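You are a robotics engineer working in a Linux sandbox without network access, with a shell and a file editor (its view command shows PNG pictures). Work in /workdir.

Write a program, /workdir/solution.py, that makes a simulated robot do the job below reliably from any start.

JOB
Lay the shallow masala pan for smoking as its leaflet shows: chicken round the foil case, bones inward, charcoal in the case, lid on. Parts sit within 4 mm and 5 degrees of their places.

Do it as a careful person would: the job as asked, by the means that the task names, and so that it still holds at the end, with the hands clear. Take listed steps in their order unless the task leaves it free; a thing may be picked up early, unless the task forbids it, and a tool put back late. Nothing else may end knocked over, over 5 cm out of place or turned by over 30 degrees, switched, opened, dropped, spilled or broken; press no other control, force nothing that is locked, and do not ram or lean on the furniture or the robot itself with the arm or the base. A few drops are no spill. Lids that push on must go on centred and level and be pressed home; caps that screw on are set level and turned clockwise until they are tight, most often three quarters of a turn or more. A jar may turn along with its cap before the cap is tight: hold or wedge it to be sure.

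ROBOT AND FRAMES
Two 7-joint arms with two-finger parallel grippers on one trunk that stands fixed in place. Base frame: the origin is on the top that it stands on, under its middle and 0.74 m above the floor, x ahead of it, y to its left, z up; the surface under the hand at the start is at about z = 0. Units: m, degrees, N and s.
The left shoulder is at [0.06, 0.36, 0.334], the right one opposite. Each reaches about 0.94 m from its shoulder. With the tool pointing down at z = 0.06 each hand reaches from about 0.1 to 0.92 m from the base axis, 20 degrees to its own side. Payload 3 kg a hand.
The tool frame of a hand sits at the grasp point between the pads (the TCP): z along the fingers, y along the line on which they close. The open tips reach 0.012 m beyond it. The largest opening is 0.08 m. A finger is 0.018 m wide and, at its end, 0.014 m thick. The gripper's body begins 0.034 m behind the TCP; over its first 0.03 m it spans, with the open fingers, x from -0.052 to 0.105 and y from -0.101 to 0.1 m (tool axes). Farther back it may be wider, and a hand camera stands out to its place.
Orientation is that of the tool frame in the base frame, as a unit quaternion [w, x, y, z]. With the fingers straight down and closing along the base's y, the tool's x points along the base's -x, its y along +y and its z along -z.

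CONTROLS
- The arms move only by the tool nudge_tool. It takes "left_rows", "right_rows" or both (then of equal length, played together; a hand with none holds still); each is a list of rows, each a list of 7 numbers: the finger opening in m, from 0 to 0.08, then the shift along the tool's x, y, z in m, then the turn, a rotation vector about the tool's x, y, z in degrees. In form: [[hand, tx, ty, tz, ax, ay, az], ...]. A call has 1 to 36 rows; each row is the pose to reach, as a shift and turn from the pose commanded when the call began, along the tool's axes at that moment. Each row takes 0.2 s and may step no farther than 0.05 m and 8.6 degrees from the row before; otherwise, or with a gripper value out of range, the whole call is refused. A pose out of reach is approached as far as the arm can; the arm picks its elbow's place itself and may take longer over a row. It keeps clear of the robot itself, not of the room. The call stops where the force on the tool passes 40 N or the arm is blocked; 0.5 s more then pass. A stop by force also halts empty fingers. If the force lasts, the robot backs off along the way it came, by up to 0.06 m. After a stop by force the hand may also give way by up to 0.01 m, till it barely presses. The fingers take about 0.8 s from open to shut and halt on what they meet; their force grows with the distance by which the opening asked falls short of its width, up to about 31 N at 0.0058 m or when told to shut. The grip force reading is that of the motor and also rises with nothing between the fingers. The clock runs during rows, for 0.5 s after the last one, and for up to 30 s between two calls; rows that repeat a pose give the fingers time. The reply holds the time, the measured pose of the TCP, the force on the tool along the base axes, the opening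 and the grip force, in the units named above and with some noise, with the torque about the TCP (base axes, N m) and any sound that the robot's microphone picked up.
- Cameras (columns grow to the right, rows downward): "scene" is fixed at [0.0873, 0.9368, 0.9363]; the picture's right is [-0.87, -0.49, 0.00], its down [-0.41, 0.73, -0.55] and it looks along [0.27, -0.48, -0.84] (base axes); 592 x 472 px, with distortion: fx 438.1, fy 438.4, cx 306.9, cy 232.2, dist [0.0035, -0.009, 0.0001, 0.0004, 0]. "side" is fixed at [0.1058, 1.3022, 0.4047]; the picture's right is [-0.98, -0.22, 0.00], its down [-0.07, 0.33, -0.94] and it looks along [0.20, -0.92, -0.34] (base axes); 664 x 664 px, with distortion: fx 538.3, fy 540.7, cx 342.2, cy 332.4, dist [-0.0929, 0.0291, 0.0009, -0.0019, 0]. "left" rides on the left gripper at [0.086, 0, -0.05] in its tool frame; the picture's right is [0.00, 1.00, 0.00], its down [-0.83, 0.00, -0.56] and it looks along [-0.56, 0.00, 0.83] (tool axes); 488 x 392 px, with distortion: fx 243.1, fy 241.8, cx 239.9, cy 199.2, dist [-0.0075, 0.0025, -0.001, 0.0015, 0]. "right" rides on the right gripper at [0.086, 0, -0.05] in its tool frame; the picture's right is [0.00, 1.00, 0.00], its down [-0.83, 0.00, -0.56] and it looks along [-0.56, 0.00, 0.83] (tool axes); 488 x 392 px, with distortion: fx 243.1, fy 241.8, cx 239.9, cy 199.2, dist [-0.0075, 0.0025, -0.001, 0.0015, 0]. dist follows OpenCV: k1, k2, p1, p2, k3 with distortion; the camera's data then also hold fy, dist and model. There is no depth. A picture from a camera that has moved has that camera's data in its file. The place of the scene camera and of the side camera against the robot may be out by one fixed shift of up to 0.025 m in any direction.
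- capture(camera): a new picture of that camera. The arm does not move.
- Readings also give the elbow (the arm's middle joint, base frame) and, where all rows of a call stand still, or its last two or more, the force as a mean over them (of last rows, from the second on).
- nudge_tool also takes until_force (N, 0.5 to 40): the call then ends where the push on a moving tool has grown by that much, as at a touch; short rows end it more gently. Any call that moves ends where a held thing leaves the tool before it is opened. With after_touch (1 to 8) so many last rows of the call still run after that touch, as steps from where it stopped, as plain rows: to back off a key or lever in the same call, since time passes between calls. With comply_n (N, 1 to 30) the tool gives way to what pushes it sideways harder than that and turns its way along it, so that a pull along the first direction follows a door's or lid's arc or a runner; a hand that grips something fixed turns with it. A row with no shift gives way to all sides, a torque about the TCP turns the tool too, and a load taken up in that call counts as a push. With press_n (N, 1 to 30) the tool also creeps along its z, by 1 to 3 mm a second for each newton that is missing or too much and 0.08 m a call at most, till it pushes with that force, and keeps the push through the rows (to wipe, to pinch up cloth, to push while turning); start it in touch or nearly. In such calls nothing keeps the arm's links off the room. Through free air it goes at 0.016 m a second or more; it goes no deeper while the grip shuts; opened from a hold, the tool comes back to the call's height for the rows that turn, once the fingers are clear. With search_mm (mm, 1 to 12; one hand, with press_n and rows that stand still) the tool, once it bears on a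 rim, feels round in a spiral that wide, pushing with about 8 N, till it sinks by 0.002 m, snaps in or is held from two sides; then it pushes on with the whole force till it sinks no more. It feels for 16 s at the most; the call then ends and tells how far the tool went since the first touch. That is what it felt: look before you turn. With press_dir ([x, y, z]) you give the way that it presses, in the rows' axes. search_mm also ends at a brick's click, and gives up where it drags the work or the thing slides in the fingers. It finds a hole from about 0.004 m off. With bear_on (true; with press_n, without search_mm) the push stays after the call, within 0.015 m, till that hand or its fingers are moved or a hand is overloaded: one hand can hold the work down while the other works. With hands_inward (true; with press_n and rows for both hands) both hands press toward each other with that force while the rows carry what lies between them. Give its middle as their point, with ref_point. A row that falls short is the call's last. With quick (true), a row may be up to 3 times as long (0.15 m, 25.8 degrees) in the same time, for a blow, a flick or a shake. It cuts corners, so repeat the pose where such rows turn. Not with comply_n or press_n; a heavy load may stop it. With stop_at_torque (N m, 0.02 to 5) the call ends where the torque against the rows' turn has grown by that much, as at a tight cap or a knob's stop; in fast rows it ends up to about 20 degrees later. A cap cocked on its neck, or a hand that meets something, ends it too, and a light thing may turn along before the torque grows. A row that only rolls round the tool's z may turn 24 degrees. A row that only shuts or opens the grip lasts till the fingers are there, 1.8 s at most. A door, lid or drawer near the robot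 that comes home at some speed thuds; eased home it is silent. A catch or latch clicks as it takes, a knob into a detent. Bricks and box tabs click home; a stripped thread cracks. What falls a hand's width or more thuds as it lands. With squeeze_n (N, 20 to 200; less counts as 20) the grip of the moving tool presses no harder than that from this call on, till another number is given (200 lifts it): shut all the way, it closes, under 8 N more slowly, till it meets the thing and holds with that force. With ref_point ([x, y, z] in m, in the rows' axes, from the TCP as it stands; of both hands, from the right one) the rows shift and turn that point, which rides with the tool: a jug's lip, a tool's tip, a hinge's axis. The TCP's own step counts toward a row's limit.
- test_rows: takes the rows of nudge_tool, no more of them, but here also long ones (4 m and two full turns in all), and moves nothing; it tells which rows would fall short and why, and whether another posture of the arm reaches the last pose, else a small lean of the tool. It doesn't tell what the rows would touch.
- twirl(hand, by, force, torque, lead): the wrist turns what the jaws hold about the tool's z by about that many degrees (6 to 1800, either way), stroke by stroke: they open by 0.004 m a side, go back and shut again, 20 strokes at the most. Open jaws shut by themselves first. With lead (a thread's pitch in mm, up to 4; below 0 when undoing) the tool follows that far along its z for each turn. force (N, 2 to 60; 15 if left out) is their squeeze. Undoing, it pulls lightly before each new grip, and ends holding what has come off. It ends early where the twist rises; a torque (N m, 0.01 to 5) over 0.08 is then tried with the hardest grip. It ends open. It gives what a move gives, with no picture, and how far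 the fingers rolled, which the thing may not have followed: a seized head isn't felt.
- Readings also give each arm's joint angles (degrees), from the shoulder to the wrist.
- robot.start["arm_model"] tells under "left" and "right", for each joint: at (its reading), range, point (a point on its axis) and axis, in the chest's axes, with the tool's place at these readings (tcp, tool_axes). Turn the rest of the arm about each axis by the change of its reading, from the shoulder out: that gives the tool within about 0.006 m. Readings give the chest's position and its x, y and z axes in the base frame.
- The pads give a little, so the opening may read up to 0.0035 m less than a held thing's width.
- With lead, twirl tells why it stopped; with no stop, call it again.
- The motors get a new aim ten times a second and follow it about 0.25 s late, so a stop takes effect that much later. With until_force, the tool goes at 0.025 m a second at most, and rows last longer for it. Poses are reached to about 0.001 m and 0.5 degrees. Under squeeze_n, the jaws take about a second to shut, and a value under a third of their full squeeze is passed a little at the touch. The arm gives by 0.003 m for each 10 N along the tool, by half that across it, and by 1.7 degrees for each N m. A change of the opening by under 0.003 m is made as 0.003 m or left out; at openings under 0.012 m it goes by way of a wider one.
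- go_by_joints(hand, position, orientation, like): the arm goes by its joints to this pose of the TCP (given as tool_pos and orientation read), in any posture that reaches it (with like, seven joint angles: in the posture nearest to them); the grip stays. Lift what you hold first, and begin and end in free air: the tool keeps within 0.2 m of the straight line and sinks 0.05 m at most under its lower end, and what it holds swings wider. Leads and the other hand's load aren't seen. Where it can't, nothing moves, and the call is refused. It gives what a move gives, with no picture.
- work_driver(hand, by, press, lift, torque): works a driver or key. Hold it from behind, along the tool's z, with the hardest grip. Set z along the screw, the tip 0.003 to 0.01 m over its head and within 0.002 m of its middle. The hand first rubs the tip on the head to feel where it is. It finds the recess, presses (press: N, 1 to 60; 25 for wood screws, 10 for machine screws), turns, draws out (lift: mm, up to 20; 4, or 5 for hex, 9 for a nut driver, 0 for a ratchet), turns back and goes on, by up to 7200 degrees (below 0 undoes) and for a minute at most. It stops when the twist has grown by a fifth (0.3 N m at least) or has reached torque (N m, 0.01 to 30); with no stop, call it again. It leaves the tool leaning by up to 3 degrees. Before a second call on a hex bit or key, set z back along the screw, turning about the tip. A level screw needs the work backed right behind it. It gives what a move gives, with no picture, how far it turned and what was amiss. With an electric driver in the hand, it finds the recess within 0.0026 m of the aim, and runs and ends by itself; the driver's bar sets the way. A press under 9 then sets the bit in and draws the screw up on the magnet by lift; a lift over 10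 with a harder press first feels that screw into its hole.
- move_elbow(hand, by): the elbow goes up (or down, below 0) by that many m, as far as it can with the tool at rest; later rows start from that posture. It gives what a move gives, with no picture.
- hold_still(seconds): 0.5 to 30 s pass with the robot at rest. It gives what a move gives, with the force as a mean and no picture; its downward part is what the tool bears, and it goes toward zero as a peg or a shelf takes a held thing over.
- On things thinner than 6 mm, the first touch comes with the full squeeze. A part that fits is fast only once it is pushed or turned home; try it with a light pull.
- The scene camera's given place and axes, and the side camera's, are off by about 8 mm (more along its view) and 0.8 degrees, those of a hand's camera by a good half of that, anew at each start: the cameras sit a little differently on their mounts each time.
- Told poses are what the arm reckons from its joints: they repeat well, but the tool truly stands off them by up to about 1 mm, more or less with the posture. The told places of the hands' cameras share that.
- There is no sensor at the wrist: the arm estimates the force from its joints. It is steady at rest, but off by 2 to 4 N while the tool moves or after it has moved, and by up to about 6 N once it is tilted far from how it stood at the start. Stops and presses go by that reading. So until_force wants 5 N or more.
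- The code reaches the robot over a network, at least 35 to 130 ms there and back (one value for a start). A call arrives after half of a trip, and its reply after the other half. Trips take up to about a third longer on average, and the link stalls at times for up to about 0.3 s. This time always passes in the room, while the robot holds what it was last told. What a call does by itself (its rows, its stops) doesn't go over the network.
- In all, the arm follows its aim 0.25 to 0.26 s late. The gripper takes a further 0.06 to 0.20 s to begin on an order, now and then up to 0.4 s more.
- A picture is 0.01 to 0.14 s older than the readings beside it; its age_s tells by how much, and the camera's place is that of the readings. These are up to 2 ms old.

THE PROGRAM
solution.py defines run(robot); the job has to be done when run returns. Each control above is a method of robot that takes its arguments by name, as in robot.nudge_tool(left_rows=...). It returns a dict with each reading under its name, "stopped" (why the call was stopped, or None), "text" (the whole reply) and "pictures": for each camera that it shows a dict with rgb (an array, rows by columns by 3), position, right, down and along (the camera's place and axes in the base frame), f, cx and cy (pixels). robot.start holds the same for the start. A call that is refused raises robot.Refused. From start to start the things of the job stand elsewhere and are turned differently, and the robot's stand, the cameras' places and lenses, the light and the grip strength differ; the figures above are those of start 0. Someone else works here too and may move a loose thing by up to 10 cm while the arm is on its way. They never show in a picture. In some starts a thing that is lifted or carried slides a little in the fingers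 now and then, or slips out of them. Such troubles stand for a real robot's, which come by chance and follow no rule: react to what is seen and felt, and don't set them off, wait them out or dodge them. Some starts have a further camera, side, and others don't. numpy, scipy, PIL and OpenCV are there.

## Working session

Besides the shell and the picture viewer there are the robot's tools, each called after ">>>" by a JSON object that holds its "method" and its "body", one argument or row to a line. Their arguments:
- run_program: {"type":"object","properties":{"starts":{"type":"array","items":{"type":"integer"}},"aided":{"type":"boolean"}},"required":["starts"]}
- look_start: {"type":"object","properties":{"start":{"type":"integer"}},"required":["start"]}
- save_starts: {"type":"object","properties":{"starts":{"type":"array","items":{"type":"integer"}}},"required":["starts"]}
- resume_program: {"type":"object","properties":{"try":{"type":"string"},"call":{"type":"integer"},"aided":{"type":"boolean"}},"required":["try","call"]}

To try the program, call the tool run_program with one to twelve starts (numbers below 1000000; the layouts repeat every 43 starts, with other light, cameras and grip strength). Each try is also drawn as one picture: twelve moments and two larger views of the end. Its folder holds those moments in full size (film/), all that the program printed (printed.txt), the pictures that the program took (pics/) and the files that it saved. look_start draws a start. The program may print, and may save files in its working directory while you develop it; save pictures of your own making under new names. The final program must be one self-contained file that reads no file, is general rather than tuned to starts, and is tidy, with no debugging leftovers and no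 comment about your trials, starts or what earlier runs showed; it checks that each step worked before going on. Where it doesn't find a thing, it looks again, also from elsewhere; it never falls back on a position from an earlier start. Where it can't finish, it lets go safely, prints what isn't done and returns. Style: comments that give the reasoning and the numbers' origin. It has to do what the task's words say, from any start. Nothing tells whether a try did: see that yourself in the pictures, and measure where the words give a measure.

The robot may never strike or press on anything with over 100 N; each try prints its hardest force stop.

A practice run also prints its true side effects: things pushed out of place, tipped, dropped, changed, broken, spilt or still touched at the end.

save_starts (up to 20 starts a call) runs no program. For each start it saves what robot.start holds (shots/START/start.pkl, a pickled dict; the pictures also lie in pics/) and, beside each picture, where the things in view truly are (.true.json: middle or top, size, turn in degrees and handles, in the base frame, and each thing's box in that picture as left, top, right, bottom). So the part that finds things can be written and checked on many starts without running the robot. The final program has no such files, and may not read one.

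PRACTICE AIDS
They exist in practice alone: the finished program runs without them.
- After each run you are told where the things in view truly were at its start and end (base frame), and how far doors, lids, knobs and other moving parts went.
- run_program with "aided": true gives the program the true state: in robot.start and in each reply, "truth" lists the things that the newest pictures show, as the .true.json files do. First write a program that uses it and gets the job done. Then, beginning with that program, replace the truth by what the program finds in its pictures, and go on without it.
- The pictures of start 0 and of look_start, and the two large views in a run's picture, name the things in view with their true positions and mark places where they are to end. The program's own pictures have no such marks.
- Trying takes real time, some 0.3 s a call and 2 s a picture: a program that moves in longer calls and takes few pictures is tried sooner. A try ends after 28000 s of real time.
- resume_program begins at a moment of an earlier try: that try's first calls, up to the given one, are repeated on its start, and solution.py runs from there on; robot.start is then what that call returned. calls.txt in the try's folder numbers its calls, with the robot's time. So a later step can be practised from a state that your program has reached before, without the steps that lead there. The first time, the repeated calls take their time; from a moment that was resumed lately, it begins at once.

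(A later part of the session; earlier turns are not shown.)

View /workdir/v/a.png

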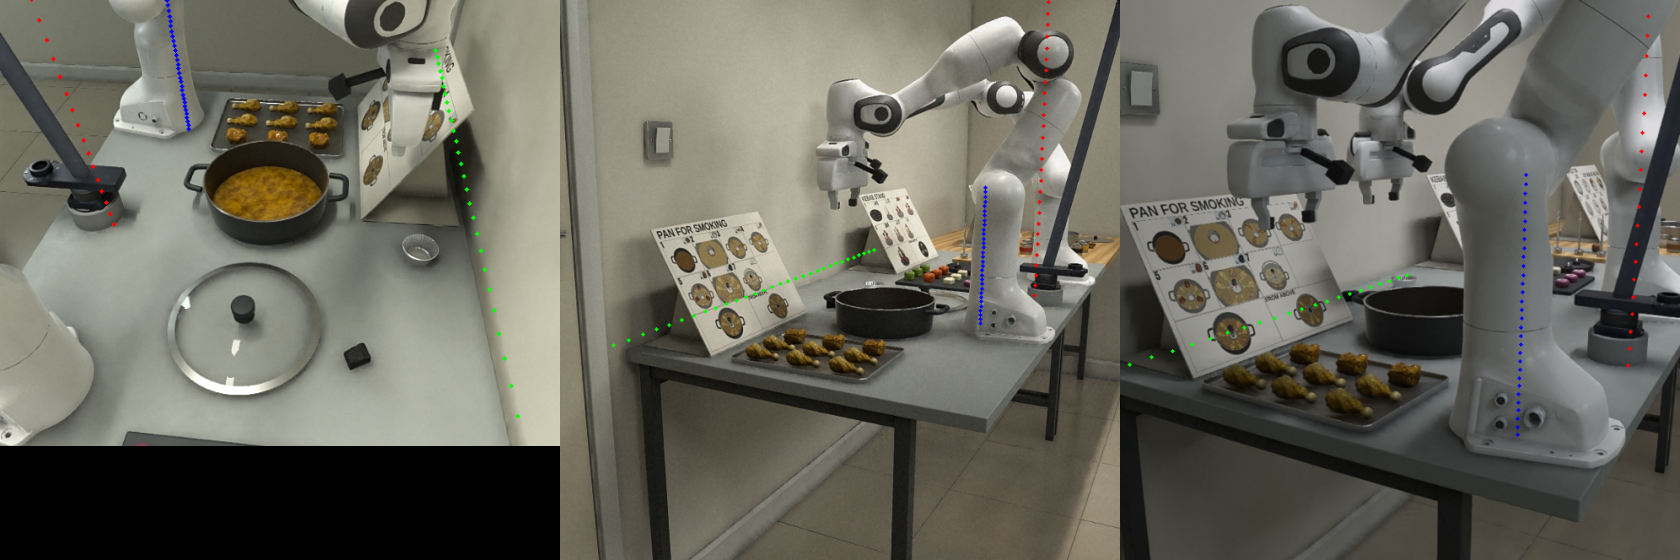

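```bash
mkdir -p /workdir/src; cd /workdir; cat > src/10_base.py <<'E'
import cv2
import numpy as np
from scipy import ndimage
from scipy.optimize import least_squares
from scipy.spatial.transform import Rotation


class Failed(Exception):
    """A step that could not be done."""


# ---------------------------------------------------------------- geometry

def rot_z(degrees):
    """Turn(s) about z; an array of angles gives an array of matrices."""
    a = np.radians(degrees)
    c, s, o = np.cos(a), np.sin(a), np.zeros_like(a)
    return np.moveaxis(np.array([[c, -s, o], [s, c, o], [o, o, o + 1]]), (0, 1), (-2, -1))


def rot_y(degrees):
    a = np.radians(degrees)
    c, s, o = np.cos(a), np.sin(a), np.zeros_like(a)
    return np.moveaxis(np.array([[c, o, s], [o, o + 1, o], [-s, o, c]]), (0, 1), (-2, -1))


def rot_vec(radians):
    return cv2.Rodrigues(np.asarray(radians, float))[0]


class Pose:
    """A place p and a turn R. a @ b chains poses; pose(points) carries points."""

    def __init__(self, p=(0, 0, 0), R=np.eye(3)):
        self.p, self.R = np.array(p, float), np.array(R, float)

    def __matmul__(self, other):
        return Pose(self(other.p), self.R @ other.R)

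    def __call__(self, points):
        return np.asarray(points) @ self.R.T + self.p

    def inv(self):
        return Pose(-self.R.T @ self.p, self.R.T)

    def shifted(self, by):
        return Pose(self.p + by, self.R)

    def at_height(self, z):
        return Pose([self.p[0], self.p[1], z], self.R)

    def nudged(self, step):
        """Shifted by step[:3] and turned about its own origin by step[3:] (outer axes)."""
        return Pose(self.p + step[:3], rot_vec(step[3:]) @ self.R)

    def gap(self, other):
        """Distance in m and angle in degrees to another pose."""
        angle = Rotation.from_matrix(self.R.T @ other.R).magnitude()
        return float(np.linalg.norm(self.p - other.p)), float(np.degrees(angle))

    @property
    def yaw(self):
        return float(np.degrees(np.arctan2(self.R[1, 0], self.R[0, 0])))


def flat(x, y, z, yaw=0.0):
    return Pose([x, y, z], rot_z(yaw))


def pointing_down(yaw, lean=0.0):
    """Tool axes with the fingers down and the hand's camera out toward the heading yaw.

    A positive lean tips the hand away from that heading, which lifts the camera.
    """
    return rot_z(yaw) @ rot_y(-lean) @ np.diag([1.0, -1.0, -1.0])


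def circle(radius, z, count):
    a = np.linspace(0, 2 * np.pi, count, endpoint=False)
    return np.c_[radius * np.cos(a), radius * np.sin(a), np.full(count, z)]


def segment_distance(points, a, b):
    """Distance of points (..., n, 3) from the segment(s) a-b (..., 3)."""
    a, b = np.asarray(a, float)[..., None, :], np.asarray(b, float)[..., None, :]
    t = ((points - a) * (b - a)).sum(-1) / ((b - a) ** 2).sum(-1)
    return np.linalg.norm(points - a - np.clip(t, 0, 1)[..., None] * (b - a), axis=-1)
E
cat > src/20_motion.py <<'E'


# ---------------------------------------------------------------- the arms

# The chain of start["arm_model"] with all joints at zero: axes alternate between z and y.
UPPER_ARM = np.array([0.0825, 0.0, 0.316])
FOREARM = np.array([-0.0825, 0.0, 0.384])
WRIST_TO_TCP = np.array([-0.088, 0.0, 0.207])
CAMERA_AT = np.array([0.086, 0.0, -0.05])
TIP_REACH, FINGER_HALF_WIDTH, FINGER_THICKNESS = 0.012, 0.009, 0.014
TRAVEL_FLOOR = 0.085    # the pan's rim, the tallest loose thing, is 0.075 high
TRAVEL_GAP = 0.012      # kept from everything on a way by joints
WALL_X = 0.735          # where the top meets the wall behind it


def hand_balls(opening):
    """The hand as balls (x, y, z, radius) in the tool frame, from the gripper's given spans."""
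    balls = []
    for side in (-1, 1):
        y = side * (opening / 2 + FINGER_THICKNESS / 2)
        balls += [(x, y, 0.005, 0.007) for x in (-0.003, 0.003)]
        balls += [(0, y + side * 0.002, -0.008, 0.010), (0, y + side * 0.007, -0.024, 0.012)]
    for y in np.linspace(-0.084, 0.084, 9):
        balls += [(0, y, -0.054, 0.020), (-0.011, y, -0.08, 0.020), (0.011, y, -0.08, 0.020)]
    balls += [(-0.036, 0, -0.066, 0.017), (-0.036, 0, -0.09, 0.017),      # cable plug
              (0.086, 0, -0.054, 0.022), (0.055, 0, -0.075, 0.012),       # camera and its stalk
              (0, 0, -0.13, 0.046), (0, 0.065, -0.128, 0.032), (0, -0.03, -0.128, 0.03),
              (0, 0, -0.18, 0.05), (0, 0, -0.225, 0.052)]                 # flange and last joint
    return np.array(balls)


class Arm:
    """One arm: its kinematics, its ways through the room and the calls that move it."""

    def __init__(self, robot, side, room):
        self.robot, self.side, self.room = robot, side, room
        model = robot.start["arm_model"][side]
        self.limits = np.array(model["range"], float)
        self.shoulder = np.array(robot.start["chest position"]) + model["point"][0]
        self.sense = np.sign(model["axis"][0][2])    # the left arm's z joints count backward
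        self.load = np.zeros((0, 4))                 # balls round what the hand holds
        self.random = np.random.default_rng(0)
        self.reply = robot.start
        self.aim = self.pose                         # the commanded pose, from which rows count
        self.opening = self.width                    # the commanded opening

    # -- readings

    @property
    def pose(self):
        w, x, y, z = self.reply[self.side + "_orientation"]
        return Pose(self.reply[self.side + "_tool_pos"], Rotation.from_quat([x, y, z, w]).as_matrix())

    @property
    def joints(self):
        return np.array(self.reply[self.side + "_joint angles"], float)

    @property
    def width(self):
        return float(self.reply[self.side + "_grip_width"])

    # -- kinematics

    def frames(self, q):
        """TCP, tool axes, elbow and wrist for joint angles (n, 7)."""
        upper = rot_z(self.sense * q[:, 0]) @ rot_y(q[:, 1]) @ rot_z(self.sense * q[:, 2])
        fore = upper @ rot_y(q[:, 3])
        hand = fore @ rot_z(self.sense * q[:, 4]) @ rot_y(q[:, 5])
        elbow = self.shoulder + upper @ UPPER_ARM
        wrist = elbow + fore @ FOREARM
        return wrist + hand @ WRIST_TO_TCP, hand @ rot_z(self.sense * q[:, 6]), elbow, wrist

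    def postures(self, pose):
        """All postures for a pose: four for each angle of the last joint, NaN where there is none."""
        q7 = np.arange(self.limits[6, 0] + 2, self.limits[6, 1], 3.0)
        hand = pose.R @ rot_z(-self.sense * q7)
        span = pose.p - hand @ WRIST_TO_TCP - self.shoulder
        a, b = np.linalg.norm(UPPER_ARM), np.linalg.norm(FOREARM)
        found = []
        with np.errstate(invalid="ignore"):
            # The distance from shoulder to wrist fixes the elbow's bend; the same vector,
            # seen from the forearm and from the hand, then fixes the two wrist joints.
            q4 = np.degrees(np.arccos(((span ** 2).sum(1) - a * a - b * b) / (2 * a * b))
                            + np.arctan2(UPPER_ARM[0], UPPER_ARM[2]) - np.arctan2(FOREARM[0], FOREARM[2]))
            in_fore = rot_y(-q4) @ UPPER_ARM + FOREARM
            in_hand = np.einsum("nij,ni->nj", hand, span)
            for wrist_way in (1, -1):
                q6 = np.degrees(wrist_way * np.arccos(in_fore[:, 2] / np.hypot(in_hand[:, 0], in_hand[:, 2]))
                                - np.arctan2(in_hand[:, 0], in_hand[:, 2]))
                bent = np.einsum("nij,nj->ni", rot_y(q6), in_hand)
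                q5 = np.degrees(np.arctan2(0, in_fore[:, 0]) - np.arctan2(bent[:, 1], bent[:, 0]))
                upper = hand @ rot_y(-q6) @ rot_z(-q5) @ rot_y(-q4)
                for way in (1, -1):
                    q1 = np.degrees(np.arctan2(way * upper[:, 1, 2], way * upper[:, 0, 2]))
                    q2 = way * np.degrees(np.arccos(upper[:, 2, 2]))
                    q3 = np.degrees(np.arctan2(way * upper[:, 2, 1], -way * upper[:, 2, 0]))
                    found.append(np.c_[self.sense * q1, q2, self.sense * q3, q4, self.sense * q5, q6, q7])
        middle = self.limits.mean(1)
        return (np.vstack(found) - middle + 180) % 360 - 180 + middle

    def slack(self, q):
        """Degrees to the nearest joint limit."""
        return np.nan_to_num(np.minimum(q - self.limits[:, 0], self.limits[:, 1] - q).min(-1), nan=-1.0)

    # -- clearance

    def balls(self, q, load=None):
        """Centres (n, m, 3) and radii of the balls round hand, load, forearm and upper arm."""
        tcp, axes, elbow, wrist = self.frames(q)
        hand = np.vstack([hand_balls(0.08), self.load if load is None else load])
        joint7 = tcp - axes[:, :, 2] * WRIST_TO_TCP[2]
        links = [(wrist + joint7) / 2] + [wrist + (elbow - wrist) * t for t in (0, 0.15, 0.3, 0.5, 0.75, 1)]
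        links.append((elbow + self.shoulder) / 2)
        centres = np.concatenate([tcp[:, None] + np.einsum("nij,mj->nmi", axes, hand[:, :3]),
                                  np.stack(links, 1)], 1)
        # The wrist and the forearm's lower part bulge to one side, hence their larger balls.
        return centres, np.r_[hand[:, 3], 0.06, 0.085, 0.09, 0.075, 0.075, 0.08, 0.11, 0.08]

    def clearance(self, q, load=None, floor=TRAVEL_FLOOR):
        """The least gap of each posture to the room, the other arm and this arm's own column."""
        centres, radii = self.balls(q, load)
        gaps = np.minimum(self.room.distance(centres), centres[..., 2] - floor) - radii
        other = self.room.arms["right" if self.side == "left" else "left"]
        theirs, their_radii = other.balls(other.joints[None])
        big = their_radii > 0.019
        apart = np.linalg.norm(centres[:, :, None] - theirs[0, big], axis=-1) - their_radii[big]
        gaps = np.minimum(gaps, apart.min(-1) - radii - 0.02)
        gaps = np.minimum(gaps, segment_distance(centres, other.shoulder * [1, 1, 0], other.shoulder) - 0.13 - radii)

        # Against itself only the hand and the wrist count: the joint limits part the rest.
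        outer, outer_radii = centres[:, :-6], radii[:-6]
        cross = rot_z(self.sense * q[:, 0]) @ np.array([0, 0.065, 0])
        _, _, elbow, wrist = self.frames(q)
        own = np.minimum.reduce([
            segment_distance(outer, self.shoulder * [1, 1, 0], self.shoulder) - 0.075,
            segment_distance(outer, self.shoulder * [1, 1, 0.1], self.shoulder * [1, 1, 0.1] - [0.08, 0, 0]) - 0.11,
            segment_distance(outer, self.shoulder - cross, self.shoulder + cross) - 0.07,
            segment_distance(outer, np.broadcast_to(self.shoulder, elbow.shape), elbow) - 0.07]) - outer_radii
        palm = centres[:, :len(hand_balls(0.08)) - 2]
        folded = segment_distance(palm, elbow, wrist + (elbow - wrist) * 0.2) - 0.07 - radii[:palm.shape[1]]
        return np.minimum.reduce([gaps.min(1), own.min(1), folded.min(1)])

    # -- planning

    def options(self, stroke, load=None):
        """Postures at stroke[0] from which the arm can follow the stroke's poses, with their costs.

        Near its own column the arm has little slack, and no one posture reaches all of
        the pan; so each stroke gets the posture that keeps farthest from the limits.
        """
        poses = [stroke[0]]
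        for a, b in zip(stroke, stroke[1:]):
            count = int(np.ceil(a.gap(b)[0] / 0.03 + 1e-6))
            turn = Rotation.from_matrix(b.R @ a.R.T).as_rotvec()
            poses += [a.nudged(np.r_[b.p - a.p, turn] * (i + 1) / count) for i in range(count)]
        q = np.array([self.postures(pose) for pose in poses])
        slack = self.slack(q).min(0)
        swing = np.abs(np.diff(q, axis=0)).max(-1).max(0, initial=0)
        good = (slack > 1.5) & (swing < 25)
        q, slack, swing = q[:, good], slack[good], swing[good]
        if good.any():
            good = self.clearance(q[0], load) > TRAVEL_GAP
            good &= self.clearance(q[-1], np.zeros((0, 4)), floor=-1.0) > 0.002
        else:
            good = np.zeros(0, bool)
        # Slack beyond 15 degrees gains nothing; an elbow swung far to the side is awkward.
        cost = 12 * np.maximum(0, 15 - slack) + 3 * swing + 2 * np.maximum(0, np.abs(q[0, :, 1]) - 55)
        return q[0, good], cost[good]

    def way_is_free(self, a, b, gap):
        q = np.linspace(a, b, int(np.abs(b - a).max() / 2.5) + 2)
        if self.clearance(q[::4]).min() < gap or self.clearance(q).min() < gap:
            return False
        # What is carried stays within 55 degrees of hanging straight down.
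        return not len(self.load) or self.frames(q)[1][:, 2, 2].max() < -np.cos(np.radians(55))

    def plan(self, goal):
        """A free way in joint space: two random trees grown toward each other, then shortened."""
        start = self.joints
        gap = min(TRAVEL_GAP, self.clearance(np.array([start, goal])).min() - 0.002)
        way = [start, goal] if self.way_is_free(start, goal, gap) else None
        trees = [[[start]], [[goal]]]
        for turn in range(0 if way else 600):
            sample = start + (goal - start) * self.random.random() + self.random.normal(0, 12 + turn / 8, 7)
            sample = np.clip(sample, self.limits[:, 0] + 4, self.limits[:, 1] - 4)
            if self.clearance(sample[None])[0] < TRAVEL_GAP:
                continue
            joined = []
            for tree in trees:
                branch = min(tree, key=lambda b: np.abs(b[-1] - sample).sum())
                if self.way_is_free(branch[-1], sample, gap):
                    tree.append(branch + [sample])
                    joined.append(branch)
            if len(joined) == 2:
                way = joined[0] + [sample] + joined[1][::-1]
                break
        i = 0
        while way and i + 2 < len(way):
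            if self.way_is_free(way[i], way[i + 2], gap):
                del way[i + 1]
            else:
                i += 1
        return way

    # -- moving

    def travel(self, stroke, then=None):
        """Go by joints to stroke[0], in a posture fit for the stroke (and near to those in then)."""
        postures, cost = self.options(stroke)
        cost = cost + 0.35 * np.abs(postures - self.joints).sum(1)
        if then is not None and len(postures):
            cost += (0.7 * np.abs(postures[:, None] - then[0]).sum(-1) + then[1]).min(1)
        tried = []
        for goal in postures[np.argsort(cost)]:
            if len(tried) == 4:
                break
            if any(np.abs(goal - other).max() < 40 for other in tried):
                continue
            tried.append(goal)
            way = self.plan(goal)
            if way and self.follow(way):
                self.move(stroke[0])
                if len(stroke) == 1 or self.can_follow(stroke[1:]):
                    return
        raise Failed("the %s arm finds no way to %s" % (self.side, stroke[-1].p.round(3)))

    def follow(self, way):
        """go_by_joints picks its own way on a long move, so it is led in short legs."""
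        for a, b in zip(way, way[1:]):
            for q in np.linspace(a, b, int(np.ceil(np.abs(b - a).max() / 35 + 1e-6)) + 1)[1:]:
                tcp, axes, _, _ = self.frames(q[None])
                x, y, z, w = Rotation.from_matrix(axes[0]).as_quat().tolist()
                try:
                    self.reply = self.robot.go_by_joints(hand=self.side, position=tcp[0].tolist(),
                                                         orientation=[w, x, y, z], like=q.tolist())
                except self.robot.Refused as refusal:
                    print("joint move refused:", refusal)
                    return False
                DEV("leg", q.round(), (self.joints - q).round(), self.reply["stopped"], self.reply["clock"])
                self.aim = self.pose
                if self.reply["stopped"]:
                    raise Failed("the %s arm met something: %s" % (self.side, self.reply["stopped"]))
        return True

    def rows(self, poses, step):
        """Rows along straight lines through the poses, counted from the commanded pose."""
        rows, last = [], self.aim
        for pose in poses:
            distance, angle = last.gap(pose)
            count = int(max(1, np.ceil(distance / step), np.ceil(angle / 7)))
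            change = np.r_[pose.p - last.p, Rotation.from_matrix(pose.R @ last.R.T).as_rotvec()]
            for i in range(count):
                row = self.aim.inv() @ last.nudged(change * (i + 1) / count)
                rows.append([self.opening, *row.p.tolist(),
                             *Rotation.from_matrix(row.R).as_rotvec(degrees=True).tolist()])
            last = pose
        return rows

    def can_follow(self, poses):
        reply = self.robot.test_rows(**{self.side + "_rows": self.rows(poses, 0.03)})
        DEV("test", {k: v for k, v in reply.items() if k != "pictures"})
        return True

    def move(self, *poses, step=0.03, **limits):
        """Move in straight lines; False if the tool was stopped or fell short."""
        self.reply = self.robot.nudge_tool(**{self.side + "_rows": self.rows(poses, step)}, **limits)
        distance, angle = self.pose.gap(poses[-1])
        arrived = not self.reply["stopped"] and distance < 0.003 and angle < 2
        DEV("move", poses[-1].p.round(4), ((self.pose.p - poses[-1].p) * 1000).round(1), round(angle, 1), self.joints.round(), self.reply[self.side + "_ft_force"], self.width, self.reply["stopped"])
        self.aim = poses[-1] if arrived else self.pose
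        return arrived

    def set_grip(self, opening, **limits):
        self.opening = float(np.clip(opening, 0.0, 0.08))
        self.reply = self.robot.nudge_tool(**{self.side + "_rows": [[self.opening] + [0.0] * 6] * 2}, **limits)
        DEV("grip", opening, self.width, self.reply[self.side + "_grasp_force"], self.reply["stopped"])


class Room:
    """What the arms must keep clear of, beyond the top and the loose things on it."""

    def __init__(self, robot):
        self.arms = {side: Arm(robot, side, self) for side in ("left", "right")}
        self.leaflet = None

    def distance(self, points):
        x, z = points[..., 0], points[..., 2]
        # The switch stands 0.015 out of the wall, from 0.38 up.
        gaps = WALL_X - x - 0.015 * (z > 0.33)
        # The mast rises from a clamp between the arms and leans back.
        gaps = np.minimum(gaps, segment_distance(points, [0, 0, 0], [-0.15, 0, 1.0]) - 0.09)
        # A leaflet is a wedge: 0.42 wide, 0.265 high, its face leaning back by 30 degrees.
        # Until it has been seen, it may stand anywhere along the wall.
        if self.leaflet is None:
            depth, aside = x - 0.51, np.zeros_like(x)
        else:
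            local = self.leaflet.inv()(points)
            depth, aside = local[..., 0], np.abs(local[..., 1]) - 0.21
        outside = np.stack([0.5 * z - 0.866 * depth, aside, z - 0.265])
        wedge = np.linalg.norm(np.maximum(outside, 0), axis=0) + np.minimum(outside.max(0), 0)
        return np.minimum(gaps, wedge)
E
cat > src/00_dev.py <<'E'
def DEV(*a): print(*a)
E
cat > exp.sh <<'E'
#!/bin/bash
# usage: exp.sh experiment.py  -> solution.py
cd /workdir; cat src/00_dev.py src/10_base.py src/20_motion.py $(ls src/3*.py src/4*.py 2>/dev/null) src/dev_help.py $1 > solution.py; python3 -m py_compile solution.py
E
chmod +x exp.sh
cat > src/dev_help.py <<'E'

np.set_printoptions(suppress=True,linewidth=220)
def tr(rep,name,near=None):
    T=[t for t in rep['truth'] if name in t['name']]
    if near is not None: T.sort(key=lambda t:np.linalg.norm(np.array(t['centre'][:2])-near[:2]))
    return T[0] if T else None
def tpose(t): return flat(*t['centre'],t['yaw'])
def park(room):
    R=room.arms['right']; R.travel([Pose([0.40,-0.42,0.36],pointing_down(180))])
E
cat > e1.py <<'E'
def run(robot):
    room=Room(robot); L=room.arms['left']; S=robot.start
    park(room)
    pan=flat(*tr(S,'pan')['centre'][:2],0)
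    L.set_grip(0.04)
    for a,lean,r in ((10,30,0.080),(10,30,0.085),(10,30,0.090),(10,25,0.075),(10,25,0.080),(10,35,0.085),(10,35,0.090),(10,35,0.095),(10,20,0.075)):
        g=pan@Pose(rot_z(a)@[r,0,0.019],pointing_down(a,lean))
        inn=g.shifted(-rot_z(a)@[0.0,0,0])
        L.travel([g.at_height(0.135),g]); L.move(g.at_height(0.048)); 
        L.move(g,step=0.001,until_force=6); print('CONTACT',a,lean,r,L.pose.p.round(4),L.reply['left_torque'],(L.reply['stopped'] or '')[:80])
        L.move(g.at_height(0.135))
E
./exp.sh e1.py; cat > fake.py <<'E'
import pickle,json,glob,numpy as np
class Fake:
    class Refused(Exception): pass
    def __init__(s,n): s.start=pickle.load(open(f'shots/{n}/start.pkl','rb'))
E
python3 - <<'E'
import time
from solution import *
from fake import Fake
room=Room(Fake(1)); L=room.arms['left']; R=room.arms['right']
print(L.frames(L.joints[None])[0],L.pose.p,L.clearance(L.joints[None]),R.clearance(R.joints[None]))
q,c=R.options([Pose([0.40,-0.42,0.36],pointing_down(180))]); print(len(q)); g=q[np.argmin(c+0.35*abs(q-R.joints).sum(1))]; print(R.plan(g)); R.reply=dict(R.reply); R.reply['right_joint angles']=g
for pan in ((0.296,0.446),(0.319,0.419),(0.345,0.45),(0.336,0.529),(0.333,0.059)):
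  print(pan)
  for a in range(10,360,40):
    g=flat(*pan,0)@Pose(rot_z(a)@[0.082,0,0.026],pointing_down(a,30)); t=time.time()
    q,c=L.options([g.at_height(0.135),g])
    print('  ',a,len(q),(q[c.argmin()].round(),c.min().round(),L.slack(q[c.argmin()]).round(),L.clearance(q[c.argmin()][None]).round(3)) if len(q) else '',round(time.time()-t,2))
E
```

```text
[[0.39601632 0.49918789 0.30697642]] [0.3957 0.4995 0.3069] [0.07624424] [0.03167758]
46
[array([27.9, 24.5,  5.4, 87.5, -2.4, 68.1, 33.6]), array([ -2.4327261 , -38.31511194,  -6.62118109, 149.91524676,  -4.41353416,  68.27207083,  -6.        ])]
(0.296, 0.446)
   10 62 (array([  42.,  -23.,  -82.,  164., -135.,    9.,  -81.]), np.float64(99.0), np.float64(10.0), array([0.037])) 0.03
   50 30 (array([-91., -27.,  94., 163., 133.,   3., 105.]), np.float64(78.0), np.float64(11.0), array([0.037])) 0.02
   90 42 (array([  70.,   37.,  -94.,  155., -148.,  -18.,   39.]), np.float64(30.0), np.float64(15.0), array([0.037])) 0.02
   130 0  0.0
   170 6 (array([-139.,   70.,  101.,  171.,  -65.,  100.,   21.]), np.float64(224.0), np.float64(3.0), array([0.015])) 0.01
   210 2 (array([-140.,   82.,   92.,  170.,  -60.,   98.,   60.]), np.float64(211.0), np.float64(4.0), array([0.015])) 0.01
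   250 0  0.0
   290 38 (array([ 75., -41., -93., 153., 155., -26., -66.]), np.float64(121.0), np.float64(7.0), array([0.029])) 0.02
   330 68 (array([  61.,  -24., -103.,  160., -134.,   -8., -120.]), np.float64(46.0), np.float64(14.0), array([0.037])) 0.03
(0.319, 0.419)
   10 74 (array([  50.,  -19.,  -81.,  161., -134.,    9.,  -72.]), np.float64(76.0), np.float64(13.0), array([0.037])) 0.05
   50 37 (array([-93., -25., 100., 158., 136.,  -2., 105.]), np.float64(69.0), np.float64(14.0), array([0.037])) 0.02
   90 36 (array([  72.,   39.,  -88.,  152., -152.,  -22.,   51.]), np.float64(68.0), np.float64(11.0), array([0.034])) 0.02
   130 0  0.01
   170 12 (array([ 51., -67., -81., 168., -62.,  96.,  27.]), np.float64(175.0), np.float64(6.0), array([0.028])) 0.01
   210 12 (array([-132.,   68.,   95.,  170.,  -53.,   83.,   60.]), np.float64(179.0), np.float64(4.0), array([0.019])) 0.01
   250 0  0.01
   290 46 (array([ 84., -40., -94., 151., 155., -24., -60.]), np.float64(93.0), np.float64(9.0), array([0.032])) 0.02
   330 70 (array([  69.,  -25., -103.,  159., -130.,   -5., -117.]), np.float64(28.0), np.float64(15.0), array([0.037])) 0.03
(0.345, 0.45)
   10 93 (array([  58.,  -29.,  -95.,  159., -123.,   15.,  -93.]), np.float64(26.0), np.float64(15.0), array([0.037])) 0.04
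   50 58 (array([ 73.,  24., -74., 153., 133.,  -2., 102.]), np.float64(20.0), np.float64(17.0), array([0.037])) 0.03
   90 55 (array([-118.,  -39.,   96.,  146., -152.,  -22.,   48.]), np.float64(63.0), np.float64(11.0), array([0.035])) 0.02
   130 20 (array([ 97.,  51., -93., 170.,  40.,  43., -93.]), np.float64(162.0), np.float64(4.0), array([0.017])) 0.02
   170 32 (array([-127.,   59.,   99.,  163.,  -61.,   91.,   21.]), np.float64(97.0), np.float64(11.0), array([0.037])) 0.02
   210 40 (array([-87., -59.,  82., 163.,  55.,  87., -33.]), np.float64(89.0), np.float64(11.0), array([0.02])) 0.02
   250 40 (array([ 48., -57., -88., 168., -45.,  56.,  84.]), np.float64(139.0), np.float64(6.0), array([0.028])) 0.02
   290 28 (array([-93.,  41.,  79., 144., 159., -28., -69.]), np.float64(135.0), np.float64(5.0), array([0.027])) 0.02
   330 94 (array([-100.,   23.,   66.,  152., -133.,  -10., -114.]), np.float64(21.0), np.float64(22.0), array([0.037])) 0.04
(0.336, 0.529)
   10 100 (array([-115.,   21.,   69.,  149., -134.,    1.,  -87.]), np.float64(20.0), np.float64(25.0), array([0.037])) 0.04
   50 81 (array([ 53.,  20., -70., 149., 134.,   2.,  84.]), np.float64(20.0), np.float64(25.0), array([0.037])) 0.04
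   90 106 (array([  44.,   35.,  -82.,  143., -148.,  -17.,   30.]), np.float64(23.0), np.float64(16.0), array([0.037])) 0.04
   130 48 (array([  76.,   58.,  -85.,  165.,   53.,   40., -114.]), np.float64(106.0), np.float64(9.0), array([0.037])) 0.02
   170 44 (array([ 44., -58., -83., 159., -66.,  92.,   9.]), np.float64(56.0), np.float64(15.0), array([0.037])) 0.02
   210 49 (array([-138.,   59.,   95.,  159.,  -51.,   84.,   42.]), np.float64(34.0), np.float64(15.0), array([0.037])) 0.02
   250 44 (array([ 73.,  59., -97., 159.,  65.,  93., -12.]), np.float64(50.0), np.float64(15.0), array([0.037])) 0.02
   290 44 (array([ 40., -55., -93., 166., -48.,  39., 108.]), np.float64(106.0), np.float64(8.0), array([0.037])) 0.02
   330 123 (array([-107.,   36.,   82.,  142.,  148.,  -18.,  -33.]), np.float64(26.0), np.float64(15.0), array([0.037])) 0.04
(0.333, 0.059)
   10 8 (array([ 135.,  -57.,  -93.,  148., -103.,   73.,  -60.]), np.float64(33.0), np.float64(26.0), array([0.037])) 0.05
   50 14 (array([-47., -18.,  94., 154., -23.,  31., -63.]), np.float64(38.0), np.float64(20.0), array([0.037])) 0.02
   90 21 (array([-42.,  55.,  89., 145., -65.,  91.,   6.]), np.float64(30.0), np.float64(29.0), array([0.037])) 0.02
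   130 30 (array([-43.,  55.,  87., 145., -49.,  84.,  39.]), np.float64(19.0), np.float64(29.0), array([0.037])) 0.02
   170 34 (array([-45.,  53.,  85., 148., -38.,  64.,  69.]), np.float64(17.0), np.float64(26.0), array([0.037])) 0.02
   210 35 (array([-44.,  50.,  81., 152., -37.,  38., 102.]), np.float64(19.0), np.float64(17.0), array([0.037])) 0.02
   250 46 (array([-22.,  16.,  77., 152.,  52.,  12.,  72.]), np.float64(24.0), np.float64(22.0), array([0.037])) 0.02
   290 66 (array([   5.,   21.,   34.,  132., -136.,   -8.,  -78.]), np.float64(16.0), np.float64(25.0), array([0.037])) 0.03
   330 73 (array([ -43.,   49.,   80.,  146., -110.,   45.,  -90.]), np.float64(26.0), np.float64(28.0), array([0.037])) 0.04
```

```bash
cd /workdir; python3 - <<'E'
import re
s=open('src/20_motion.py').read()
a=s.index("        q = np.array([self.postures(pose) for pose in poses])"); b=s.index("    def way_is_free")
s=s[:a]+'''        after = None
        for i, pose in reversed(list(enumerate(poses))):
            q = self.postures(pose)
            q = q[self.slack(q) > 1.5]
            if len(q) and i == 0:
                q = q[self.clearance(q, load) > TRAVEL_GAP]
            elif len(q):
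                q = q[self.clearance(q, np.zeros((0, 4)), floor=-1.0) > 0.002]
            # Slack beyond 15 degrees gains nothing; an elbow swung far to the side is awkward.
            cost = 12 * np.maximum(0, 15 - self.slack(q)) + 2 * np.maximum(0, np.abs(q[:, 1]) - 55)
            if after is not None:
                swing = np.abs(q[:, None] - after[0]).max(-1)
                onward = np.maximum(after[1], cost[:, None]) + np.where(swing < 22, swing ** 2 / 10, np.inf)
                cost = onward.min(1, initial=np.inf)
            after = q[np.isfinite(cost)], cost[np.isfinite(cost)]
        return after

'''+s[b:]
s=s.replace("self.shoulder * [1, 1, 0.1], self.shoulder * [1, 1, 0.1] - [0.08, 0, 0]) - 0.11","self.shoulder * [1, 1, 0.1] - [0.01, 0, 0], self.shoulder * [1, 1, 0.1] - [0.08, 0, 0]) - 0.10")
s=s.replace("TRAVEL_FLOOR = 0.085 ","TRAVEL_FLOOR = 0.080 ")
open('src/20_motion.py','w').write(s)
E
./exp.sh e1.py; cat > t1.py <<'E'
import time
from solution import *
from fake import Fake
room=Room(Fake(1)); L=room.arms['left']; R=room.arms['right']
R.reply=dict(R.reply); R.reply['right_joint angles']=[-2,-38,-6,150,-4,68,-6]
for pan in ((0.296,0.446),(0.319,0.419)):
  for a in (130,170,210,250,290):
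   for lean in (25,30,35):
    g=flat(*pan,0)@Pose(rot_z(a)@[0.082,0,0.026],pointing_down(a,lean)); o=f'{pan} {a} {lean}: '
    away=np.r_[np.array(pan)-[0.06,0.36],0]; away/=np.linalg.norm(away)
    q=L.postures(g); o+=f'at place slack {L.slack(q).max():.0f} | '
    for st in ([g.at_height(0.115),g],[g.at_height(0.115).shifted(away*0.05),g.at_height(0.07),g]):
        q,c=L.options(st)
        o+=f'{len(q)} '+(f'{q[c.argmin()].round().astype(int).tolist()} c{c.min():.0f} s{L.slack(q[c.argmin()]):.0f} {L.clearance(q[c.argmin()][None])[0]:.3f}' if len(q) else '')+' | '
    print(o)
E
python3 t1.py
```

```text
(0.296, 0.446) 130 25: at place slack 16 | 15 [53, 35, -77, 152, -159, -29, 87] c134 s4 0.022 | 0  | 
(0.296, 0.446) 130 30: at place slack 13 | 6 [54, 39, -74, 150, -161, -30, 93] c153 s3 0.022 | 9 [-134, 32, 103, 165, -72, 66, -18] c165 s9 0.022 | 
(0.296, 0.446) 130 35: at place slack 10 | 0  | 34 [91, 62, -80, 167, 52, 46, -99] c172 s7 0.020 | 
(0.296, 0.446) 170 25: at place slack 7 | 0  | 0  | 
(0.296, 0.446) 170 30: at place slack 7 | 6 [43, -65, -84, 171, -68, 94, 21] c175 s3 0.013 | 55 [53, -62, -87, 162, -66, 92, 21] c149 s12 0.022 | 
(0.296, 0.446) 170 35: at place slack 10 | 22 [-132, 57, 96, 168, -63, 92, 21] c128 s6 0.022 | 64 [-121, 65, 90, 159, -66, 99, 24] c109 s15 0.022 | 
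(0.296, 0.446) 210 25: at place slack 5 | 0  | 20 [-132, 77, 89, 165, -66, 90, 60] c223 s9 0.022 | 
(0.296, 0.446) 210 30: at place slack 8 | 6 [-140, 73, 90, 171, -62, 89, 57] c186 s3 0.012 | 66 [87, 66, -91, 162, 61, 90, -39] c146 s12 0.022 | 
(0.296, 0.446) 210 35: at place slack 11 | 38 [94, 58, -94, 168, 56, 87, -36] c124 s6 0.019 | 76 [83, 64, -89, 159, 57, 92, -39] c104 s15 0.022 | 
(0.296, 0.446) 250 25: at place slack 10 | 0  | 0  | 
(0.296, 0.446) 250 30: at place slack 7 | 0  | 50 [-85, -30, 75, 165, 59, 66, 6] c177 s9 0.022 | 
(0.296, 0.446) 250 35: at place slack 9 | 16 [94, 48, -101, 170, 68, 86, -3] c145 s4 0.018 | 62 [-94, -31, 80, 163, 59, 72, 3] c134 s11 0.022 | 
(0.296, 0.446) 290 25: at place slack 23 | 59 [-98, 36, 84, 153, 152, -23, -60] c64 s10 0.022 | 54 [-69, 22, 43, 143, -157, -26, -120] c98 s7 0.022 | 
(0.296, 0.446) 290 30: at place slack 22 | 57 [-101, 41, 82, 153, 153, -23, -66] c69 s10 0.022 | 49 [-92, 42, 74, 143, 158, -26, -72] c103 s6 0.022 | 
(0.296, 0.446) 290 35: at place slack 19 | 54 [-103, 46, 79, 152, 154, -24, -72] c79 s9 0.022 | 58 [-82, 32, 49, 142, -158, -27, -126] c113 s6 0.022 | 
(0.319, 0.419) 130 25: at place slack 12 | 0  | 40 [94, 55, -86, 166, 54, 46, -99] c172 s8 0.018 | 
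(0.319, 0.419) 130 30: at place slack 9 | 2 [-141, 30, 116, 172, -66, 63, -15] c208 s2 0.016 | 57 [-86, -54, 96, 166, 48, 46, -93] c159 s8 0.017 | 
(0.319, 0.419) 130 35: at place slack 10 | 11 [57, -49, -80, 169, -76, 87, -6] c148 s5 0.022 | 55 [-116, 28, 98, 161, -65, 69, -12] c120 s13 0.022 | 
(0.319, 0.419) 170 25: at place slack 7 | 2 [49, -83, -88, 170, -75, 105, 30] c234 s4 0.015 | 49 [-122, 66, 93, 163, -68, 90, 27] c159 s11 0.022 | 
(0.319, 0.419) 170 30: at place slack 10 | 22 [51, -56, -82, 169, -61, 85, 24] c131 s5 0.022 | 58 [-117, 62, 92, 160, -63, 91, 27] c114 s14 0.022 | 
(0.319, 0.419) 170 35: at place slack 13 | 58 [-122, 58, 94, 166, -60, 91, 27] c92 s8 0.022 | 68 [68, -67, -91, 156, -63, 99, 30] c77 s18 0.022 | 
(0.319, 0.419) 210 25: at place slack 7 | 2 [-133, 90, 85, 171, -71, 99, 69] c227 s3 0.014 | 56 [98, 52, -95, 164, 59, 77, -27] c157 s10 0.015 | 
(0.319, 0.419) 210 30: at place slack 10 | 20 [50, -60, -87, 170, -53, 75, 57] c150 s4 0.016 | 64 [91, 65, -91, 159, 63, 92, -33] c115 s15 0.015 | 
(0.319, 0.419) 210 35: at place slack 13 | 64 [98, 49, -96, 166, 54, 82, -27] c99 s8 0.022 | 75 [-93, -63, 91, 156, 59, 94, -33] c73 s18 0.022 | 
(0.319, 0.419) 250 25: at place slack 11 | 0  | 46 [-121, 65, 84, 165, -61, 58, 99] c168 s9 0.022 | 
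(0.319, 0.419) 250 30: at place slack 9 | 8 [-133, 79, 80, 171, -67, 70, 99] c199 s3 0.012 | 67 [-121, 63, 83, 164, -54, 55, 93] c152 s10 0.022 | 
(0.319, 0.419) 250 35: at place slack 11 | 23 [-81, -44, 79, 168, 71, 83, 3] c138 s6 0.022 | 69 [91, 27, -98, 161, 61, 69, 9] c116 s13 0.022 | 
(0.319, 0.419) 290 25: at place slack 24 | 64 [-89, 35, 82, 151, 152, -21, -54] c44 s12 0.022 | 73 [-61, 23, 42, 141, -156, -25, -114] c81 s8 0.022 | 
(0.319, 0.419) 290 30: at place slack 24 | 67 [-81, 25, 54, 151, -152, -21, -126] c44 s12 0.022 | 81 [-84, 42, 74, 141, 155, -25, -63] c80 s8 0.022 | 
(0.319, 0.419) 290 35: at place slack 22 | 66 [84, -46, -100, 150, 152, -22, -63] c48 s11 0.022 | 106 [-75, 33, 49, 141, -155, -25, -123] c84 s8 0.022 | 
```

```bash
cd /workdir; ls; ls src runs; cat exp.sh; cat src/00_dev.py src/10_base.py
```

```text
__pycache__
aik.py
dump.py
e1.py
exp.sh
fake.py
leaf1.npy
lib.py
mont.py
pics
reach.py
rect.py
runs
shots
solution.py
src
start0
t1.py
truth.py
v
runs:
004_start1
005_start1
006_start1
007_start1

src:
00_dev.py
10_base.py
20_motion.py
dev_help.py
#!/bin/bash
# usage: exp.sh experiment.py  -> solution.py
cd /workdir; cat src/00_dev.py src/10_base.py src/20_motion.py $(ls src/3*.py src/4*.py 2>/dev/null) src/dev_help.py $1 > solution.py; python3 -m py_compile solution.py
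def DEV(*a): print(*a)
import cv2
import numpy as np
from scipy import ndimage
from scipy.optimize import least_squares
from scipy.spatial.transform import Rotation


class Failed(Exception):
    """A step that could not be done."""


# ---------------------------------------------------------------- geometry

def rot_z(degrees):
    """Turn(s) about z; an array of angles gives an array of matrices."""
    a = np.radians(degrees)
    c, s, o = np.cos(a), np.sin(a), np.zeros_like(a)
    return np.moveaxis(np.array([[c, -s, o], [s, c, o], [o, o, o + 1]]), (0, 1), (-2, -1))


def rot_y(degrees):
    a = np.radians(degrees)
    c, s, o = np.cos(a), np.sin(a), np.zeros_like(a)
    return np.moveaxis(np.array([[c, o, s], [o, o + 1, o], [-s, o, c]]), (0, 1), (-2, -1))


def rot_vec(radians):
    return cv2.Rodrigues(np.asarray(radians, float))[0]


class Pose:
    """A place p and a turn R. a @ b chains poses; pose(points) carries points."""

    def __init__(self, p=(0, 0, 0), R=np.eye(3)):
        self.p, self.R = np.array(p, float), np.array(R, float)

    def __matmul__(self, other):
        return Pose(self(other.p), self.R @ other.R)

    def __call__(self, points):
        return np.asarray(points) @ self.R.T + self.p

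    def inv(self):
        return Pose(-self.R.T @ self.p, self.R.T)

    def shifted(self, by):
        return Pose(self.p + by, self.R)

    def at_height(self, z):
        return Pose([self.p[0], self.p[1], z], self.R)

    def nudged(self, step):
        """Shifted by step[:3] and turned about its own origin by step[3:] (outer axes)."""
        return Pose(self.p + step[:3], rot_vec(step[3:]) @ self.R)

    def gap(self, other):
        """Distance in m and angle in degrees to another pose."""
        angle = Rotation.from_matrix(self.R.T @ other.R).magnitude()
        return float(np.linalg.norm(self.p - other.p)), float(np.degrees(angle))

    @property
    def yaw(self):
        return float(np.degrees(np.arctan2(self.R[1, 0], self.R[0, 0])))


def flat(x, y, z, yaw=0.0):
    return Pose([x, y, z], rot_z(yaw))


def pointing_down(yaw, lean=0.0):
    """Tool axes with the fingers down and the hand's camera out toward the heading yaw.

    A positive lean tips the hand away from that heading, which lifts the camera.
    """
    return rot_z(yaw) @ rot_y(-lean) @ np.diag([1.0, -1.0, -1.0])


def circle(radius, z, count):
    a = np.linspace(0, 2 * np.pi, count, endpoint=False)
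    return np.c_[radius * np.cos(a), radius * np.sin(a), np.full(count, z)]


def segment_distance(points, a, b):
    """Distance of points (..., n, 3) from the segment(s) a-b (..., 3)."""
    a, b = np.asarray(a, float)[..., None, :], np.asarray(b, float)[..., None, :]
    t = ((points - a) * (b - a)).sum(-1) / ((b - a) ** 2).sum(-1)
    return np.linalg.norm(points - a - np.clip(t, 0, 1)[..., None] * (b - a), axis=-1)
```

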